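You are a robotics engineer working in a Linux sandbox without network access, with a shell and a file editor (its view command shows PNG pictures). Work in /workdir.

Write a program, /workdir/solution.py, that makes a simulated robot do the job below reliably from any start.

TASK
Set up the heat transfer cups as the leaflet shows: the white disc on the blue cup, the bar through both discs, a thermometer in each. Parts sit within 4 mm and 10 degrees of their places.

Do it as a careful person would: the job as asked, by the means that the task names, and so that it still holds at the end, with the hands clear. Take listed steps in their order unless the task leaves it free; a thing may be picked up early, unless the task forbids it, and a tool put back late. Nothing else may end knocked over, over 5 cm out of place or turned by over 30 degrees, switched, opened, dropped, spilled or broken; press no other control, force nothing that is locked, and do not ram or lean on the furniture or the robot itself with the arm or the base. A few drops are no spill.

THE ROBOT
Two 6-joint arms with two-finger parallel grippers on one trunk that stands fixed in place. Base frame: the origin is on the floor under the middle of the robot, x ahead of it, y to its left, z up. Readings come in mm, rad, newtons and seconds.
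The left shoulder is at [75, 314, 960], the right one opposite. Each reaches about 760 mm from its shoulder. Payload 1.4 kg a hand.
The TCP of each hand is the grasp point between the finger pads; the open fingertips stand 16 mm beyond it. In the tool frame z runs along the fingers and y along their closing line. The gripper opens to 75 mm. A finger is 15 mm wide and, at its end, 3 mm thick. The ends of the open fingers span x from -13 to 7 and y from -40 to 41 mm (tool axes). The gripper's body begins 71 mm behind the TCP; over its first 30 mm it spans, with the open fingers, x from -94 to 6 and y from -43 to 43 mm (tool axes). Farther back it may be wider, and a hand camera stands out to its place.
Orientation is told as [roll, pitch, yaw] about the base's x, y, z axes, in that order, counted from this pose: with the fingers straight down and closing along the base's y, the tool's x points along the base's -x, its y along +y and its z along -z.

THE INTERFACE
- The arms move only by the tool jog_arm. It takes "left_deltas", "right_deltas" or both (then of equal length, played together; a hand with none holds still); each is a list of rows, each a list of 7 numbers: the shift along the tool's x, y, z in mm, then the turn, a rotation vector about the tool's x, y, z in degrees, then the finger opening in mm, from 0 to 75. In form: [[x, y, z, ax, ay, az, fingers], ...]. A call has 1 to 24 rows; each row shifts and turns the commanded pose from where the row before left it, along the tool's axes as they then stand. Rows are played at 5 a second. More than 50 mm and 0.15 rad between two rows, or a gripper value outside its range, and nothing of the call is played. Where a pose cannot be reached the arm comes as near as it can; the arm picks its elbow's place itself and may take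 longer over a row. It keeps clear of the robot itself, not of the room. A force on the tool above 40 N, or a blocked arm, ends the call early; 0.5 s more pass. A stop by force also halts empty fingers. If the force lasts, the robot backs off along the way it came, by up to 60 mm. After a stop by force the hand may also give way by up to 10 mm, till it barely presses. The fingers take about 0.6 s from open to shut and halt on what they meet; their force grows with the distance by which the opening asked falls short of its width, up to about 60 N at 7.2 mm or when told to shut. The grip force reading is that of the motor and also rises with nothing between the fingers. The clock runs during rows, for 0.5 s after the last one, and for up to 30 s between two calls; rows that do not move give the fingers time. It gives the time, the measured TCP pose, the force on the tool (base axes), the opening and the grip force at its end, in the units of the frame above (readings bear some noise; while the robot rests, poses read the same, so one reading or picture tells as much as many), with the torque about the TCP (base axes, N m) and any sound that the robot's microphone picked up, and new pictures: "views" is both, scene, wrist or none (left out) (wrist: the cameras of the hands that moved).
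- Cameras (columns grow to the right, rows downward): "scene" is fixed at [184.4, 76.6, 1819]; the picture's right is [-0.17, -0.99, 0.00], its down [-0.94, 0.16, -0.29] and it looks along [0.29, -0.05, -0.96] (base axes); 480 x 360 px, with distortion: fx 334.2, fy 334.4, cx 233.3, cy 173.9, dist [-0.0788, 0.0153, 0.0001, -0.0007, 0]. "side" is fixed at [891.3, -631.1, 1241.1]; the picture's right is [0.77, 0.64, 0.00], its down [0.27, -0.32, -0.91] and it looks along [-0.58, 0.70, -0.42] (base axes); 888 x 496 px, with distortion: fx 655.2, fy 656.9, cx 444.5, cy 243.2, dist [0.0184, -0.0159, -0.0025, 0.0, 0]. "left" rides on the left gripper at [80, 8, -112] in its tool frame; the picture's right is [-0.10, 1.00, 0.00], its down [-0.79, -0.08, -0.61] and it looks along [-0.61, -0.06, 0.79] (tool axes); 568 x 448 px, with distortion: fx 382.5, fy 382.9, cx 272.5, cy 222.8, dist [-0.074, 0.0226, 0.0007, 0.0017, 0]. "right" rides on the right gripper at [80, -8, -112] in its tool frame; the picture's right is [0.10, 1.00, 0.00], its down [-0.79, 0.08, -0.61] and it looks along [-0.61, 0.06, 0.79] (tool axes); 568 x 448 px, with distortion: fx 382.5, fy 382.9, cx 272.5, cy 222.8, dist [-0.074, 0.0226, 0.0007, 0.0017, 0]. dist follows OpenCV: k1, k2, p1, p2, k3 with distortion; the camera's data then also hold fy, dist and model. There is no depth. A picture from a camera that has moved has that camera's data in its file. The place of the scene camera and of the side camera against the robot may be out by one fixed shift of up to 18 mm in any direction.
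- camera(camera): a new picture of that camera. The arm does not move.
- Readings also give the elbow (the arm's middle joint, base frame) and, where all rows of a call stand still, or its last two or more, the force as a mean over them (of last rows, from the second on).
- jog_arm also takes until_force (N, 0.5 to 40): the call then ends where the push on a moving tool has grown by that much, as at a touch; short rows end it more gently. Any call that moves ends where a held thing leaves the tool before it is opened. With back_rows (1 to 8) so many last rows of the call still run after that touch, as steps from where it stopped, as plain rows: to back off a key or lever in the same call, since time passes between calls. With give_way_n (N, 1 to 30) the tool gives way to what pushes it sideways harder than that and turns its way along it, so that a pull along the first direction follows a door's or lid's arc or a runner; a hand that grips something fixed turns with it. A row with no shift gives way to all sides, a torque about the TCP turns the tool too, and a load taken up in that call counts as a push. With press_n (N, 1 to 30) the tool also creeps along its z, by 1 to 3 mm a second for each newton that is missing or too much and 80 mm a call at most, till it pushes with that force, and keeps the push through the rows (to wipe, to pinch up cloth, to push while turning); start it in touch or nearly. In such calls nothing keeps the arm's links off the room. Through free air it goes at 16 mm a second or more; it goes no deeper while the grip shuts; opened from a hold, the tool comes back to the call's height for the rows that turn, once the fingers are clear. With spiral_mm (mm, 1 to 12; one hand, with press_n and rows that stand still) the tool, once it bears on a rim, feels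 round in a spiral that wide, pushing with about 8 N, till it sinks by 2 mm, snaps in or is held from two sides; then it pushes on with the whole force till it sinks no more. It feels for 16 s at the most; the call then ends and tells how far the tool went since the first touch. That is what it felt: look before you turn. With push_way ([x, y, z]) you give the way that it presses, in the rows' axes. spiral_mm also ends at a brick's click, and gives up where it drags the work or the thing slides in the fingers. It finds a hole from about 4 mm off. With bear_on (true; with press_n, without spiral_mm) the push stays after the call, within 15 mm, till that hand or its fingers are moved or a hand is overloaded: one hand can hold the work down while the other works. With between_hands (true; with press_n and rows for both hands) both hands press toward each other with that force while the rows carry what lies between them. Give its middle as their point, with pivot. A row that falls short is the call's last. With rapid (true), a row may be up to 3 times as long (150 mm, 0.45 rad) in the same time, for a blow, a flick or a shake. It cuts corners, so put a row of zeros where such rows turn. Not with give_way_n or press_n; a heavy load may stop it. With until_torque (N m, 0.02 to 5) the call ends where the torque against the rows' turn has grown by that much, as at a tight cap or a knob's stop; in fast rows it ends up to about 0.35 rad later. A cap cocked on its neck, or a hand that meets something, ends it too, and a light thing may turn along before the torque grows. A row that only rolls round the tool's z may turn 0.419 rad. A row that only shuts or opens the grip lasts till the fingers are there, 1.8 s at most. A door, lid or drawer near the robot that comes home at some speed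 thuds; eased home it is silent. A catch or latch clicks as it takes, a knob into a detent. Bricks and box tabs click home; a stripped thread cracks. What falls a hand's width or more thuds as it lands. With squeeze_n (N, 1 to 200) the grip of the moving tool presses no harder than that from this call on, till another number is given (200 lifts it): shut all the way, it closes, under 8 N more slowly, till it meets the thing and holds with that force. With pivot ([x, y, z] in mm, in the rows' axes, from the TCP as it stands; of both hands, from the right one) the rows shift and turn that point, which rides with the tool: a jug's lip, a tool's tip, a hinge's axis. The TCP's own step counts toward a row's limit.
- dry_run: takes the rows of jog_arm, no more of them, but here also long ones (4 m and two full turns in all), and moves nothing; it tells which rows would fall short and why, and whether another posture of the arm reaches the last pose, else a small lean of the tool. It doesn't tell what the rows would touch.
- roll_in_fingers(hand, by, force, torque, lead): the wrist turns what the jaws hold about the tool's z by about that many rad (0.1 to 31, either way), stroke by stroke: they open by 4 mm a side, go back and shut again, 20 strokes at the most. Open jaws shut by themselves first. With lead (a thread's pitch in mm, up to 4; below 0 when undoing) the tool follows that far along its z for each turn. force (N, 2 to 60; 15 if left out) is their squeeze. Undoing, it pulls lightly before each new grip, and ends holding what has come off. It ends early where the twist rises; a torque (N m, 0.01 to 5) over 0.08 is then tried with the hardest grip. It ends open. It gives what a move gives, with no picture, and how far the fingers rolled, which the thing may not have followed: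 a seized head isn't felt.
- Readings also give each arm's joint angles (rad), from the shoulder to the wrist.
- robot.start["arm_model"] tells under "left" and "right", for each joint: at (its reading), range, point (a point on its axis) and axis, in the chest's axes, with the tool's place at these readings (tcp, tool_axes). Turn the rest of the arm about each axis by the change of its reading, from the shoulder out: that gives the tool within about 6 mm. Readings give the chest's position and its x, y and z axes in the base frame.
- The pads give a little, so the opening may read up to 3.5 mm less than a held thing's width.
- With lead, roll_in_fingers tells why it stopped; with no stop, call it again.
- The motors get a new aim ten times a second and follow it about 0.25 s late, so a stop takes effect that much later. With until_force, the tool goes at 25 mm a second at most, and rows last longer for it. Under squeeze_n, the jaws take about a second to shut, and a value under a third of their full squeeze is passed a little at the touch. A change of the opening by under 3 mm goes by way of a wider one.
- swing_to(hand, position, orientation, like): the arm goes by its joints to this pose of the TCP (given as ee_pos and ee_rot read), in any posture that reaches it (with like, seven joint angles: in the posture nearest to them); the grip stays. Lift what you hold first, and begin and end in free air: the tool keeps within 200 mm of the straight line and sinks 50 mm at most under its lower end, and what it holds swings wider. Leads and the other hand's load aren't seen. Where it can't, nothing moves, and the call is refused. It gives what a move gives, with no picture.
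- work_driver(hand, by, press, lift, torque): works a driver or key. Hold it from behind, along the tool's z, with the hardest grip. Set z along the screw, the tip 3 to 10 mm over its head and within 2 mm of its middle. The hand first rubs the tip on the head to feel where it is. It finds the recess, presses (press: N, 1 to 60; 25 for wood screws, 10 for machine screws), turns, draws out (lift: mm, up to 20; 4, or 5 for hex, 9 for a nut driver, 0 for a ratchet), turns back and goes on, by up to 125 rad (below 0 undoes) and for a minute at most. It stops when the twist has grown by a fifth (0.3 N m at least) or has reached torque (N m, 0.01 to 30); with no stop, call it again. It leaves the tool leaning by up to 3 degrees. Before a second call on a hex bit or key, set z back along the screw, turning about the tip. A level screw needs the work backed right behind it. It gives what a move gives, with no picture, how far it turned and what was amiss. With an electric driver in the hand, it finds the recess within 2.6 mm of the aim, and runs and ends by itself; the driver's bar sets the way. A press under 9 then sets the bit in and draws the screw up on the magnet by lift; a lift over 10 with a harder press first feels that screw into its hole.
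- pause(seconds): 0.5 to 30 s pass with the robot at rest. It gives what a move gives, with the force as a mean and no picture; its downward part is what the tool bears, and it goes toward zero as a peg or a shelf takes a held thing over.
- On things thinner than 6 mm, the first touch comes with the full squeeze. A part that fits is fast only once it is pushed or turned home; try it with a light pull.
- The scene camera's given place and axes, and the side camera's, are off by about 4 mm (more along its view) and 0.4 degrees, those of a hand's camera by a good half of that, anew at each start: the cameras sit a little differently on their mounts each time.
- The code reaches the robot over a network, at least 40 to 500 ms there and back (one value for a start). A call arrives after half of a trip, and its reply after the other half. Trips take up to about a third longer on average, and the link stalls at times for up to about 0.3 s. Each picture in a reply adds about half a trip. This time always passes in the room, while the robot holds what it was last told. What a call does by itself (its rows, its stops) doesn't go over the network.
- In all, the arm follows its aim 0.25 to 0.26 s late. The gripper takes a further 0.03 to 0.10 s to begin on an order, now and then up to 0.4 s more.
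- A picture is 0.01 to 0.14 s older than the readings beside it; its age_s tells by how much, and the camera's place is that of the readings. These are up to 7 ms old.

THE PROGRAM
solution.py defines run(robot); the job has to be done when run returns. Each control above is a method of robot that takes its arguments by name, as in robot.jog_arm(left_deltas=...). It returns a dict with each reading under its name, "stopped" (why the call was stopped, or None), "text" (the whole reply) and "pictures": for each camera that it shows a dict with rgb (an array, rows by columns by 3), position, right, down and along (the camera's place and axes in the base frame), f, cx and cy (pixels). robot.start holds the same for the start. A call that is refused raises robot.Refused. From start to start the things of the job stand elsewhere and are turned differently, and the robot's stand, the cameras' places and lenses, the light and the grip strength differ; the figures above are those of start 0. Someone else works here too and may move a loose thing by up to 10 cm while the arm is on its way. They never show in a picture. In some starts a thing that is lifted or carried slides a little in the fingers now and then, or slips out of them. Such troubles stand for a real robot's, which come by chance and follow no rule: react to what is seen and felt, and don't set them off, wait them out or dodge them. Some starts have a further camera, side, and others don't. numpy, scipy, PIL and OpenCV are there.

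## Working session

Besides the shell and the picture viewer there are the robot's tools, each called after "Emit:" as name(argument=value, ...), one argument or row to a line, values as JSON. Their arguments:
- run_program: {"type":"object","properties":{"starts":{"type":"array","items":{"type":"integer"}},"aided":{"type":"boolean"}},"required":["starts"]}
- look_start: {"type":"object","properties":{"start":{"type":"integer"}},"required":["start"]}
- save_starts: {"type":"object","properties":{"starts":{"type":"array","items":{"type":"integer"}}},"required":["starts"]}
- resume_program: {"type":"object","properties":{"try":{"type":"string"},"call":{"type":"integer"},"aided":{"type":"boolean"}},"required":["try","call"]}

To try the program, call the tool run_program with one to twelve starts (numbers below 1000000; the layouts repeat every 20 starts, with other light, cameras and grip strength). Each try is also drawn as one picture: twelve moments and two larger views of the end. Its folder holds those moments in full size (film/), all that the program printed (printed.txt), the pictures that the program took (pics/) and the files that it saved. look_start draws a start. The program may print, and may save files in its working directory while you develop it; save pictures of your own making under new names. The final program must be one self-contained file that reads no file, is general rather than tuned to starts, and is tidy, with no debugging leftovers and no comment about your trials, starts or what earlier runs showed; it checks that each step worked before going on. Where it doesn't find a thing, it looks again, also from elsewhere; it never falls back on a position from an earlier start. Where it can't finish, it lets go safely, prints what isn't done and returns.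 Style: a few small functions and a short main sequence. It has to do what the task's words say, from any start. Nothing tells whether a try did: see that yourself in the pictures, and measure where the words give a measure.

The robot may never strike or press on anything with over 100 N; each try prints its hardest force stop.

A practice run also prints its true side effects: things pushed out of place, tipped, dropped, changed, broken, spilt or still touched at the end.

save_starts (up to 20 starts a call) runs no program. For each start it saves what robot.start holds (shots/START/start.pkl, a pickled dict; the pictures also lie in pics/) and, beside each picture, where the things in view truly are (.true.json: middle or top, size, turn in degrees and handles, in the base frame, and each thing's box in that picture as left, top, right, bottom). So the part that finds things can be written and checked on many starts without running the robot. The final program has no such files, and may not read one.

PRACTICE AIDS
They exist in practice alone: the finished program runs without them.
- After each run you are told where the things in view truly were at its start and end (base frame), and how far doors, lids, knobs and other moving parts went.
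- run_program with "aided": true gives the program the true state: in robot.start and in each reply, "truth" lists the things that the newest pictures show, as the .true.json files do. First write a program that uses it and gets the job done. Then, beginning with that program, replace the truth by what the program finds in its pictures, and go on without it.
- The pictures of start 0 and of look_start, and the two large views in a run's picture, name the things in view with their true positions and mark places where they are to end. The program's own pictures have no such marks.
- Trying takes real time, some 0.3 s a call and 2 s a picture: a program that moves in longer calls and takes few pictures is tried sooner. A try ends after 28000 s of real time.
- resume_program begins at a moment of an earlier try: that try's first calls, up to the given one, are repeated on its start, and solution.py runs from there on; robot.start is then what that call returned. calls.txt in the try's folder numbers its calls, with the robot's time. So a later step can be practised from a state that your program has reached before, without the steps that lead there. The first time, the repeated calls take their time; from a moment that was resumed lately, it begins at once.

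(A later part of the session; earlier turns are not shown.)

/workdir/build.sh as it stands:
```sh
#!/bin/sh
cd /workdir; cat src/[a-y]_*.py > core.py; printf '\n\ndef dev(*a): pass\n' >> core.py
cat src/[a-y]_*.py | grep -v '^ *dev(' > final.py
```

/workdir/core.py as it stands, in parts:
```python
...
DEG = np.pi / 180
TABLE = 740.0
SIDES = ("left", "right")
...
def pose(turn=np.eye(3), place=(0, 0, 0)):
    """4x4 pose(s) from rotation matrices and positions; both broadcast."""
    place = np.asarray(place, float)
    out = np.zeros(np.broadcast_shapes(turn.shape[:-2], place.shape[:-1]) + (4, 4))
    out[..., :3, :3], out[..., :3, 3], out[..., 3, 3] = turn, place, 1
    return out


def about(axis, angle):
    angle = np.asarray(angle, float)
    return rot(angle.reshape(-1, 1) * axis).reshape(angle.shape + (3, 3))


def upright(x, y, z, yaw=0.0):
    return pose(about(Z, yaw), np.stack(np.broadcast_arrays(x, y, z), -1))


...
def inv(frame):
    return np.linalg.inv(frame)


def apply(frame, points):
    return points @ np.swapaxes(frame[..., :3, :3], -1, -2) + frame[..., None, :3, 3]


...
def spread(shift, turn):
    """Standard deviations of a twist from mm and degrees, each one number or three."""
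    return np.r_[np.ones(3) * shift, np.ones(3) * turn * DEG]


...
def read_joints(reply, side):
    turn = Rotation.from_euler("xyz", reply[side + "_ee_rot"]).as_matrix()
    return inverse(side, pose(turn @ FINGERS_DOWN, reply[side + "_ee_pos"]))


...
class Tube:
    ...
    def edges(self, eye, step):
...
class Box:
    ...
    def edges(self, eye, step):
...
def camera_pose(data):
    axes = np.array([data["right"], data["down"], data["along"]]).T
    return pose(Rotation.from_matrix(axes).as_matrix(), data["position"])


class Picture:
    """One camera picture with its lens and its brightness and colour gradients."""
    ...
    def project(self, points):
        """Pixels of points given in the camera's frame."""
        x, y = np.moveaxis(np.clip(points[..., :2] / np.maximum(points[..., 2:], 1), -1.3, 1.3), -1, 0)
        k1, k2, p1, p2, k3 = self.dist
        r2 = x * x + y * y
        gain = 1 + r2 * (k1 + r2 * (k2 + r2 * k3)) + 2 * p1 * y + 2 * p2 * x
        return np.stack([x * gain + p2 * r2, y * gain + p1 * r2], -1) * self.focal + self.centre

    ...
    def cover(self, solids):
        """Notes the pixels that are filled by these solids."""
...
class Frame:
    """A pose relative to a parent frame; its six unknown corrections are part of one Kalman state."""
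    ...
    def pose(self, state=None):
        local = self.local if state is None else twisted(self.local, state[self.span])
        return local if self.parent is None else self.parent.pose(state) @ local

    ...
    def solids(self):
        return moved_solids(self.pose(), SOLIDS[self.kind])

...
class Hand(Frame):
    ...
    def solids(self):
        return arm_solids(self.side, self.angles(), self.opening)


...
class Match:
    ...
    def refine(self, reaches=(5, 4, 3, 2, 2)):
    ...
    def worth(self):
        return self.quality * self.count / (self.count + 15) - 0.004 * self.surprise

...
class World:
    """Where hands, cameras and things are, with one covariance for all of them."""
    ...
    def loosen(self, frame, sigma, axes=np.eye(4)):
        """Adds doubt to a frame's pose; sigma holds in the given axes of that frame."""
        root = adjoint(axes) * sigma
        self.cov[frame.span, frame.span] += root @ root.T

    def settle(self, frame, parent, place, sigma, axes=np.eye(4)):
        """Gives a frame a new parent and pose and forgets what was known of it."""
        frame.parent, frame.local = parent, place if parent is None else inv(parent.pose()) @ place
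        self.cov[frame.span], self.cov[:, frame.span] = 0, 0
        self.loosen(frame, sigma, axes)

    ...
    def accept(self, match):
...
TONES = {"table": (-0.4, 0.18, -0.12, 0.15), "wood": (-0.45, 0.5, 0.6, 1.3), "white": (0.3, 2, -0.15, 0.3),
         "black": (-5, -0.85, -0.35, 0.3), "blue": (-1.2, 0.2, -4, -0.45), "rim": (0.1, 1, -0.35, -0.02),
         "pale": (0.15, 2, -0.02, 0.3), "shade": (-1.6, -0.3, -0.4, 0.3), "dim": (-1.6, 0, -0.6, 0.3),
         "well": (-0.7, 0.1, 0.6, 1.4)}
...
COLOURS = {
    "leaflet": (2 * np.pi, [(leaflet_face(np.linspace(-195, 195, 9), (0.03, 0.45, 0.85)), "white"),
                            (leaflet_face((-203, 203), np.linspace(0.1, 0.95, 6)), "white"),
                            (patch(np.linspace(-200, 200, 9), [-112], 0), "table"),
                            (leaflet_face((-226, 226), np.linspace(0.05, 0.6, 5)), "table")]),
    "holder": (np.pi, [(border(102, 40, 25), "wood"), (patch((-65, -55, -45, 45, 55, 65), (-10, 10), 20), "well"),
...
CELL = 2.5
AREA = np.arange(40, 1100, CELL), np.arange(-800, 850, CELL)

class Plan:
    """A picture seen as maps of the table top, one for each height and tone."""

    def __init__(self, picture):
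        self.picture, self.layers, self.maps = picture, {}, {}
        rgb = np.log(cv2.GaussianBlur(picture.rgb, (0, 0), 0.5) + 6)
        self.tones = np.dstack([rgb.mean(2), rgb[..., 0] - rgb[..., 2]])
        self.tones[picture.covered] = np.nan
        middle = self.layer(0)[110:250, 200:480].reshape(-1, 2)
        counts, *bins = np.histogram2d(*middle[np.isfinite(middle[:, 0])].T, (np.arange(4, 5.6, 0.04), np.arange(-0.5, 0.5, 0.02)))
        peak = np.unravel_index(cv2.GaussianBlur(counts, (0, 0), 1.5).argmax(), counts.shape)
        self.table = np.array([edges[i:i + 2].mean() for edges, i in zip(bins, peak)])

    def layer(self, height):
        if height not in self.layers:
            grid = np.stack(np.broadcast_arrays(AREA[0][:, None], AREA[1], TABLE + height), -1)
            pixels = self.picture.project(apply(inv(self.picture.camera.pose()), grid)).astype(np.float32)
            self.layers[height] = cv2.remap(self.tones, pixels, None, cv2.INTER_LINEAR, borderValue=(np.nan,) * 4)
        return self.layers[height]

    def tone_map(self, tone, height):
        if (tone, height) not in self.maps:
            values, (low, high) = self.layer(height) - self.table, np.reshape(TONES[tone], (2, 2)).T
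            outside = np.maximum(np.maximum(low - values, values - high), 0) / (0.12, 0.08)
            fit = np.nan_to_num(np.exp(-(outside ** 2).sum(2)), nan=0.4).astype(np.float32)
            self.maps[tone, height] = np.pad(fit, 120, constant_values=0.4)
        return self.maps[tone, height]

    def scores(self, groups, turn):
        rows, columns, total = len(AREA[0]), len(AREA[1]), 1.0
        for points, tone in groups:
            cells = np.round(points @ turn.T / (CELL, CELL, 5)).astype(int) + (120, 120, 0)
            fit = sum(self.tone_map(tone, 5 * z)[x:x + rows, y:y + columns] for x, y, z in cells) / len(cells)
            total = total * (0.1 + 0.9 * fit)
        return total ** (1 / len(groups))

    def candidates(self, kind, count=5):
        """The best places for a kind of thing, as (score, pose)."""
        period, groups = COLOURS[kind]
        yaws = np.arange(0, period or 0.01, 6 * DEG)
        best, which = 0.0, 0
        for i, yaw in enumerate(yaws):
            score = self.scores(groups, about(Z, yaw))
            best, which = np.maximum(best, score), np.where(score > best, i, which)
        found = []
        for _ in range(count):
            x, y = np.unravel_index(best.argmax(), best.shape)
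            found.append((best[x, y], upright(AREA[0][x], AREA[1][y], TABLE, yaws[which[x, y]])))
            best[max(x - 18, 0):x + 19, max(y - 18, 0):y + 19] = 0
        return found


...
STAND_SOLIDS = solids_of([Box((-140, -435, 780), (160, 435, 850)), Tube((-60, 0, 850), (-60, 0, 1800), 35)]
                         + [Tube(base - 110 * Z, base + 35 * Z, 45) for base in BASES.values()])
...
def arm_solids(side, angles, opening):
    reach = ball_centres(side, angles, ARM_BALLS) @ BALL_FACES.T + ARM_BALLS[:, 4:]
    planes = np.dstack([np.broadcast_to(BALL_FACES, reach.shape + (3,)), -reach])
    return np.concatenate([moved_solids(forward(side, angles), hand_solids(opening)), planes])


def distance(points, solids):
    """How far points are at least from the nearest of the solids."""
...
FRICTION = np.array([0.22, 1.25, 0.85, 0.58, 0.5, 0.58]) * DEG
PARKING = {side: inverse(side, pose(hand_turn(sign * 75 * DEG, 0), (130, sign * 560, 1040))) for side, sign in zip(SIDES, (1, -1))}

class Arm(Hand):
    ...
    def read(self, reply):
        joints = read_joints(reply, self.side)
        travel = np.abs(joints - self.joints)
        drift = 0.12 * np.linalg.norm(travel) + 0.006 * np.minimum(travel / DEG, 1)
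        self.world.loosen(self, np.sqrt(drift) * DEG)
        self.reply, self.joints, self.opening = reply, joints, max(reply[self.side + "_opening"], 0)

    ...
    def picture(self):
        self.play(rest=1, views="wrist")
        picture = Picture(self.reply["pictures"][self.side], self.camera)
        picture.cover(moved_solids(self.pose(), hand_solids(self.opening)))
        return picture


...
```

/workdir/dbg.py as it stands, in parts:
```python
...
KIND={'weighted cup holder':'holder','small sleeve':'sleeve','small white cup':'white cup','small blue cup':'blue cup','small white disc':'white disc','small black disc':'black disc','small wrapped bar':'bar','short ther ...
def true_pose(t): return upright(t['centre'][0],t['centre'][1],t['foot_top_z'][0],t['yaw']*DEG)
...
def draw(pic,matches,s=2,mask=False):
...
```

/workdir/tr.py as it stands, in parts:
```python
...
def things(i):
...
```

View /workdir/v/a.png

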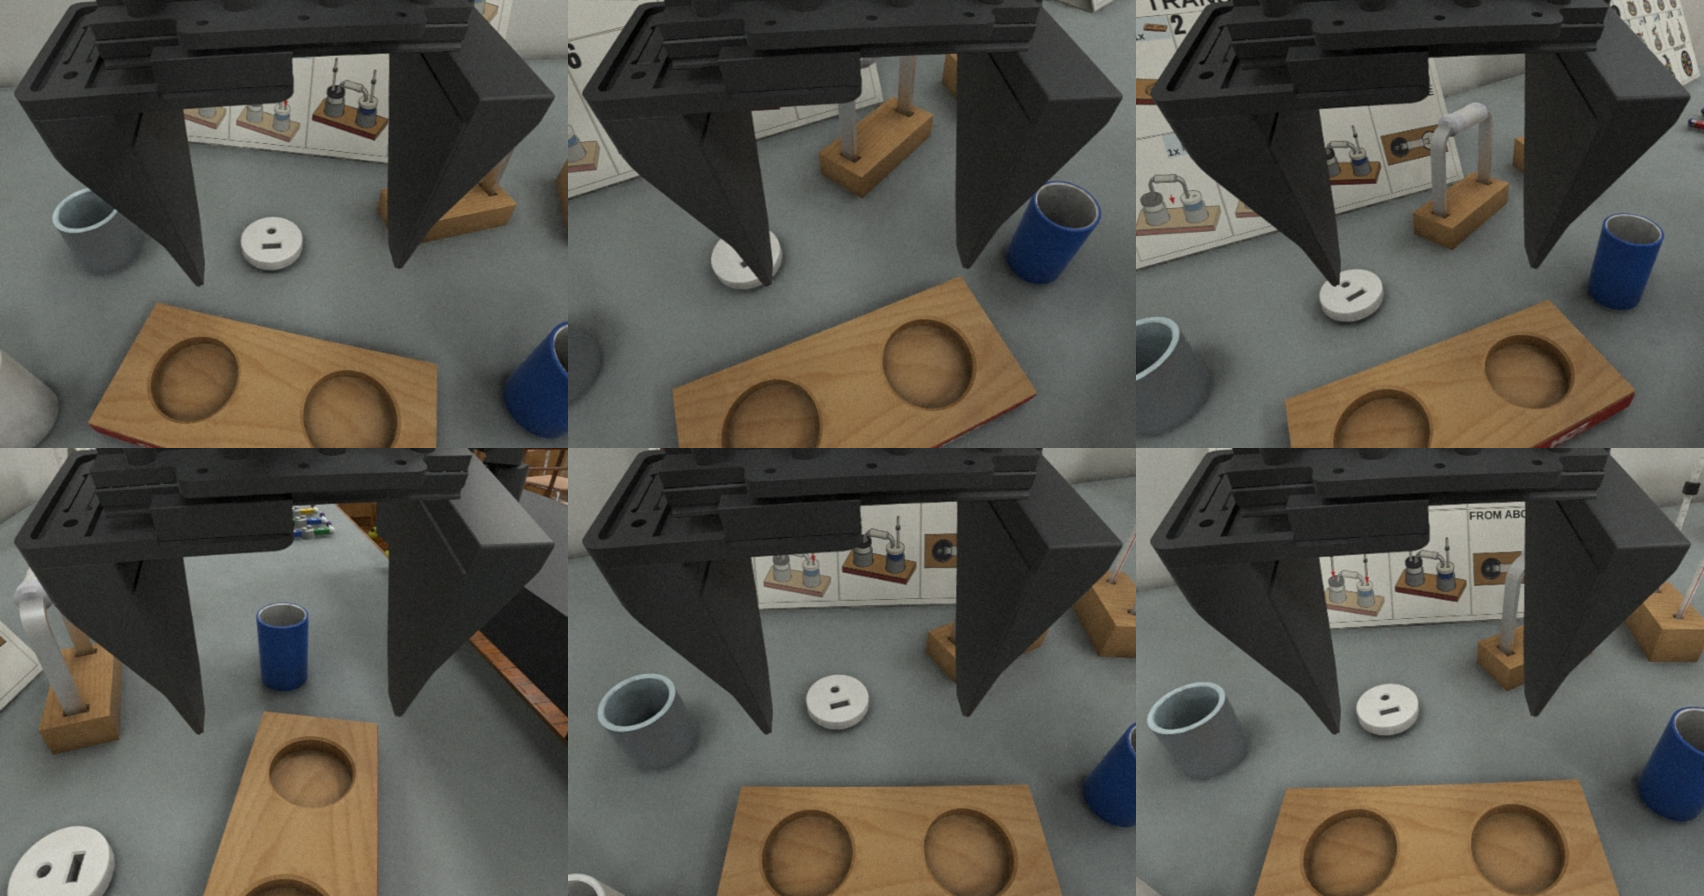

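```bash
cd /workdir; export OMP_NUM_THREADS=1 OPENBLAS_NUM_THREADS=1; sed -i 's/hand_turn(sign \* 75 \* DEG, 0), (130, sign \* 560, 1040)/hand_turn(sign * 80 * DEG, 15 * DEG), (110, sign * 585, 1040)/' src/h_arm.py
python - <<'E'
s=open('src/f_survey.py').read()
a=s.index('class Plan')
s=s[:a]+'''class Plan:
    """A picture seen as maps of the table top, one for each height and tone."""

    def __init__(self, picture):
        self.picture, self.layers, self.maps = picture, {}, {}
        rgb = np.log(cv2.GaussianBlur(picture.rgb, (0, 0), 0.5) + 6)
        self.tones = np.dstack([rgb.mean(2), rgb[..., 0] - rgb[..., 2]])
        self.tones[picture.covered] = np.nan
        middle = self.layer(0)[70:260, 150:500].reshape(-1, 2)
        counts, *bins = np.histogram2d(*middle[np.isfinite(middle[:, 0])].T, (np.arange(4, 5.6, 0.04), np.arange(-0.5, 0.5, 0.02)))
        peak = np.unravel_index(cv2.GaussianBlur(counts, (0, 0), 1.5).argmax(), counts.shape)
        self.table = np.array([edges[i:i + 2].mean() for edges, i in zip(bins, peak)], np.float32)

    def layer(self, height):
        if height not in self.layers:
            grid = np.stack(np.broadcast_arrays(AREA[0][::4, None], AREA[1][::4], TABLE + height), -1)
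            pixels = self.picture.project(apply(inv(self.picture.camera.pose()), grid)).astype(np.float32)
            pixels = cv2.warpAffine(pixels, 4.0 * np.eye(2, 3), (len(AREA[1]), len(AREA[0])), borderMode=cv2.BORDER_REPLICATE)
            self.layers[height] = cv2.remap(self.tones, pixels, None, cv2.INTER_LINEAR, borderValue=(np.nan,) * 4)
        return self.layers[height]

    def tone_map(self, tone, height):
        if (tone, height) not in self.maps:
            values, limits = np.moveaxis(self.layer(height) - self.table, 2, 0), np.reshape(TONES[tone], (2, 2)).tolist()
            outside = sum(((v - v.clip(*limit)) / soft) ** 2 for v, limit, soft in zip(values, limits, (0.12, 0.08)))
            self.maps[tone, height] = np.pad(np.nan_to_num(np.exp(-outside), nan=0.35), 120, constant_values=0.35)
        return self.maps[tone, height]

    def scores(self, groups, turn):
        rows, columns, total = len(AREA[0]), len(AREA[1]), 1.0
        for points, tone in groups:
            cells = np.round(points @ turn.T / (CELL, CELL, 5)).astype(int) + (120, 120, 0)
            fit = sum(self.tone_map(tone, 5 * z)[x:x + rows, y:y + columns] for x, y, z in cells) / len(cells)
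            total = total * (0.1 + 0.9 * fit)
        return total ** (1 / len(groups))

    def candidates(self, kind, count=5):
        """The best places for a kind of thing, as (score, pose)."""
        period, groups = COLOURS[kind]
        yaws = np.arange(0, period or 0.01, 6 * DEG)
        best, which = 0.0, 0
        for i, yaw in enumerate(yaws):
            score = self.scores(groups, about(Z, yaw))
            best, which = np.maximum(best, score), np.where(score > best, i, which)
        found = []
        for _ in range(count):
            x, y = np.unravel_index(best.argmax(), best.shape)
            found.append((best[x, y], upright(AREA[0][x], AREA[1][y], TABLE, yaws[which[x, y]])))
            best[max(x - 18, 0):x + 19, max(y - 18, 0):y + 19] = 0
        return found


NOWHERE = upright(0, 0, -3000)


def standing(shift, turn):
    """The doubt about a thing that stands flat."""
    return spread((shift, shift, 0.3), (0.1, 0.1, turn))


def spot(world, picture, thing):
    """Looks for a thing all over a picture, by its colours and then its edges."""
    sigma, trials = standing(60, 10 if COLOURS[thing.kind][0] else 0), []
    world.settle(thing, None, NOWHERE, sigma)
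    others = world.solids()
    for score, place in Plan(picture).candidates(thing.kind):
        if score > 0.45 and distance(place[:3, 3] + 10 * Z, others) > 15:
            thing.local = place
            match = world.fit(picture, thing).refine((4, 3, 2, 2))
            trials.append((score + 0.6 * match.worth(), place, match))
            dev("trial", thing, score, match)
    score, place, match = max(trials, key=lambda trial: trial[0], default=(0, NOWHERE, None))
    thing.local = place if score > 0.8 else NOWHERE
    if score > 0.8:
        world.accept(match)
        world.loosen(thing, sigma / 25)
        picture.cover(thing.solids())
    return score > 0.8
'''
open('src/f_survey.py','w').write(s)
E
./build.sh; cat > t4.py <<'E'
from dbg import *
import core,tr,sys
def one(i,show=False):
    s=pickle.load(open(f'shots/{i}/start.pkl','rb')); p=s['pictures']['scene']; w=World(); pic=Picture(p,Frame(w,None,camera_pose(p),spread(8,.4)))
    t0=time.time(); T=tr.things(i%20); out=f'{i}'; log=[]
    def dev(t,*a):
        if t=='trial': log.append((a[1],a[2].worth(),a[0].pose(a[2].state)))
        if t=='fit': a[0].debug=a[1:]
    core.dev=dev
    for h in SIDES: pic.cover(arm_solids(h,read_joints(s,h),75))
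    pic.cover(STAND_SOLIDS); ms=[]
    for k in ("leaflet", "holder", "stand", "block", "blue cup", "white disc", "black disc", "sleeve", "sleeve", "white cup"):
        th=Frame(w,None,NOWHERE,np.zeros(6),k); log.clear(); tt=[true_pose(t) for t in T if KIND.get(t['name'])==k]
        f=spot(w,pic,th); d=lambda P:min([np.linalg.norm((P-t)[:2,3]) for t in tt]+[999])
        if f: ms.append(w.fit(pic,th).refine((2,)))
        if k=='leaflet': out+=f' L{max([a+.6*b for a,b,P in log]+[0]):.2f}'; continue
        g=max([(a+.6*b,a,b) for a,b,P in log if d(P)<35]+[(0,0,0)]); b=max([(a+.6*b,a,b) for a,b,P in log if d(P)>=35]+[(0,0,0)])
        out+=f' {k[:2]+k[-3:-2]} {g[1]*100:.0f}+{g[2]*60:.0f}/{b[1]*100:.0f}+{b[2]*60:.0f}'+('!!' if f and d(th.pose())>35 else '' if f else '?')
    print(out,f'{time.time()-t0:.0f}s',flush=True); cv2.imwrite(f'v/s{i}.png',draw(pic,ms,2,True))
for i in map(int,sys.argv[1:]): one(i)
E
(python t4.py 0 1 2 3 4 5 6 7 8 9 > v/o1 & python t4.py 10 11 12 13 14 15 16 17 18 19 > v/o2; wait); cat v/o1 v/o2
```

```text
0 L1.19 hod 95+45/72+13 sta 81+30/53+5 blo 89+36/64+11 blc 77+21/56+3 whi 100+31/63+21 bli 100+22/55+8 sle 99+30/73+15 sle 100+29/73+15 whc 93+31/87+8 3s
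1 L1.19 hod 94+44/70+20 sta 84+32/56+2 blo 83+32/68+11 blc 53+16/52+5? whi 100+34/63+8 bli 0+0/75+9!! sle 99+28/66+6 sle 0+0/66+7? whc 0+0/83+6!! 3s
2 L1.36 hod 89+42/69+17 sta 81+25/60+6 blo 83+31/71+10 blc 73+17/50+3 whi 100+22/88+9 bli 100+24/69+10 sle 97+25/85+15 sle 0+0/85+15!! whc 0+0/86+6!! 3s
3 L1.16 hod 90+42/67+18 sta 80+33/60+7 blo 84+33/55+5 blc 0+0/53+4? whi 100+35/86+9 bli 100+19/75+11 sle 100+27/84+17 sle 97+27/84+17 whc 88+23/83+3 3s
4 L1.26 hod 83+33/69+17 sta 81+25/62+5 blo 90+32/69+13 blc 69+17/51+1 whi 100+28/84+12 bli 0+0/62+6? sle 99+30/72+6 sle 95+30/71+6 whc 0+0/92+5!! 3s
5 L1.24 hod 98+45/77+20 sta 89+30/63+0 blo 93+37/63+10 blc 76+23/50+2 whi 100+40/82+12 bli 100+22/56+4 sle 100+31/83+18 sle 99+31/83+18 whc 100+32/89+3 3s
6 L1.30 hod 95+44/74+21 sta 93+38/54+4 blo 94+39/64+3 blc 83+25/52+5 whi 100+25/73+24 bli 0+0/70+7? sle 96+33/89+7 sle 0+0/88+7!! whc 88+33/84+5 3s
7 L1.25 hod 84+39/67+21 sta 85+28/56+0 blo 85+33/69+15 blc 75+17/54+0 whi 100+25/85+3 bli 100+32/61+9 sle 99+29/79+15 sle 98+27/80+15 whc 94+30/84+3 3s
8 L1.23 hod 69+21/68+9 sta 89+31/58+4 blo 96+34/72+2 blc 76+23/54+1 whi 100+28/74+21 bli 100+28/74+4 sle 97+32/84+16 sle 0+0/84+16!! whc 0+0/83+3!! 3s
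9 L1.31 hod 92+46/68+20 sta 85+30/53+30 blo 93+38/64+1 blc 75+24/52+4 whi 100+26/80+8 bli 100+26/62+7 sle 99+29/90+17 sle 98+28/90+17 whc 98+28/85+4 3s
10 L1.29 hod 98+41/73+16 sta 91+34/60+0 blo 93+34/70+6 blc 85+19/51+2 whi 100+41/78+11 bli 100+21/59+9 sle 99+31/86+14 sle 99+30/86+14 whc 100+32/85+8 3s
11 L1.31 hod 100+42/78+19 sta 87+29/57+6 blo 96+37/68+2 blc 74+22/57+4 whi 100+23/74+20 bli 100+22/55+7 sle 100+32/73+17 sle 86+24/73+17 whc 100+35/86+4 3s
12 L1.17 hod 92+40/73+18 sta 83+29/54+6 blo 86+34/74+7 blc 76+20/52+4 whi 100+35/90+11 bli 100+21/61+9 sle 100+30/82+9 sle 100+30/82+9 whc 95+30/90+2 3s
13 L1.15 hod 97+44/77+19 sta 83+30/54+13 blo 83+35/66+10 blc 78+19/50+3 whi 100+35/92+8 bli 100+25/66+10 sle 100+26/73+16 sle 99+27/73+16 whc 91+30/87+4 3s
14 L1.19 hod 88+35/70+12 sta 82+25/58+5 blo 89+29/74+6 blc 66+12/51+1? whi 0+0/87+10!! bli 100+24/69+10 sle 90+25/87+6 sle 90+23/88+6 whc 92+28/88+4 3s
15 L1.26 hod 89+43/77+22 sta 83+34/53+10 blo 94+33/66+6 blc 69+20/55+4 whi 100+25/82+1 bli 100+31/63+12 sle 97+29/79+17 sle 0+0/79+17!! whc 0+0/81+2!! 3s
16 L1.25 hod 74+31/62+18 sta 92+32/55+17 blo 94+36/75+13 blc 72+21/55+4 whi 95+32/85+12 bli 100+20/72+8 sle 100+30/65+14 sle 92+28/64+14 whc 0+0/87+3!! 3s
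17 L1.16 hod 94+48/73+23 sta 79+28/55+9 blo 88+37/64+14 blc 59+10/52+1? whi 100+30/87+16 bli 100+29/68+10 sle 99+31/81+19 sle 98+30/82+19 whc 99+31/89+8 2s
18 L1.24 hod 98+45/74+21 sta 94+36/62+28 blo 85+37/68+7 blc 78+24/52+1 whi 100+36/88+10 bli 78+20/61+11 sle 78+23/78+10 sle 0+0/78+10!! whc 0+0/89+4!! 3s
19 L1.23 hod 71+26/63+15 sta 83+34/52+11 blo 93+34/66+11 blc 73+20/57+3 whi 100+33/73+19 bli 100+23/66+8 sle 100+31/76+15 sle 98+30/77+15 whc 100+34/86+3 3s
```

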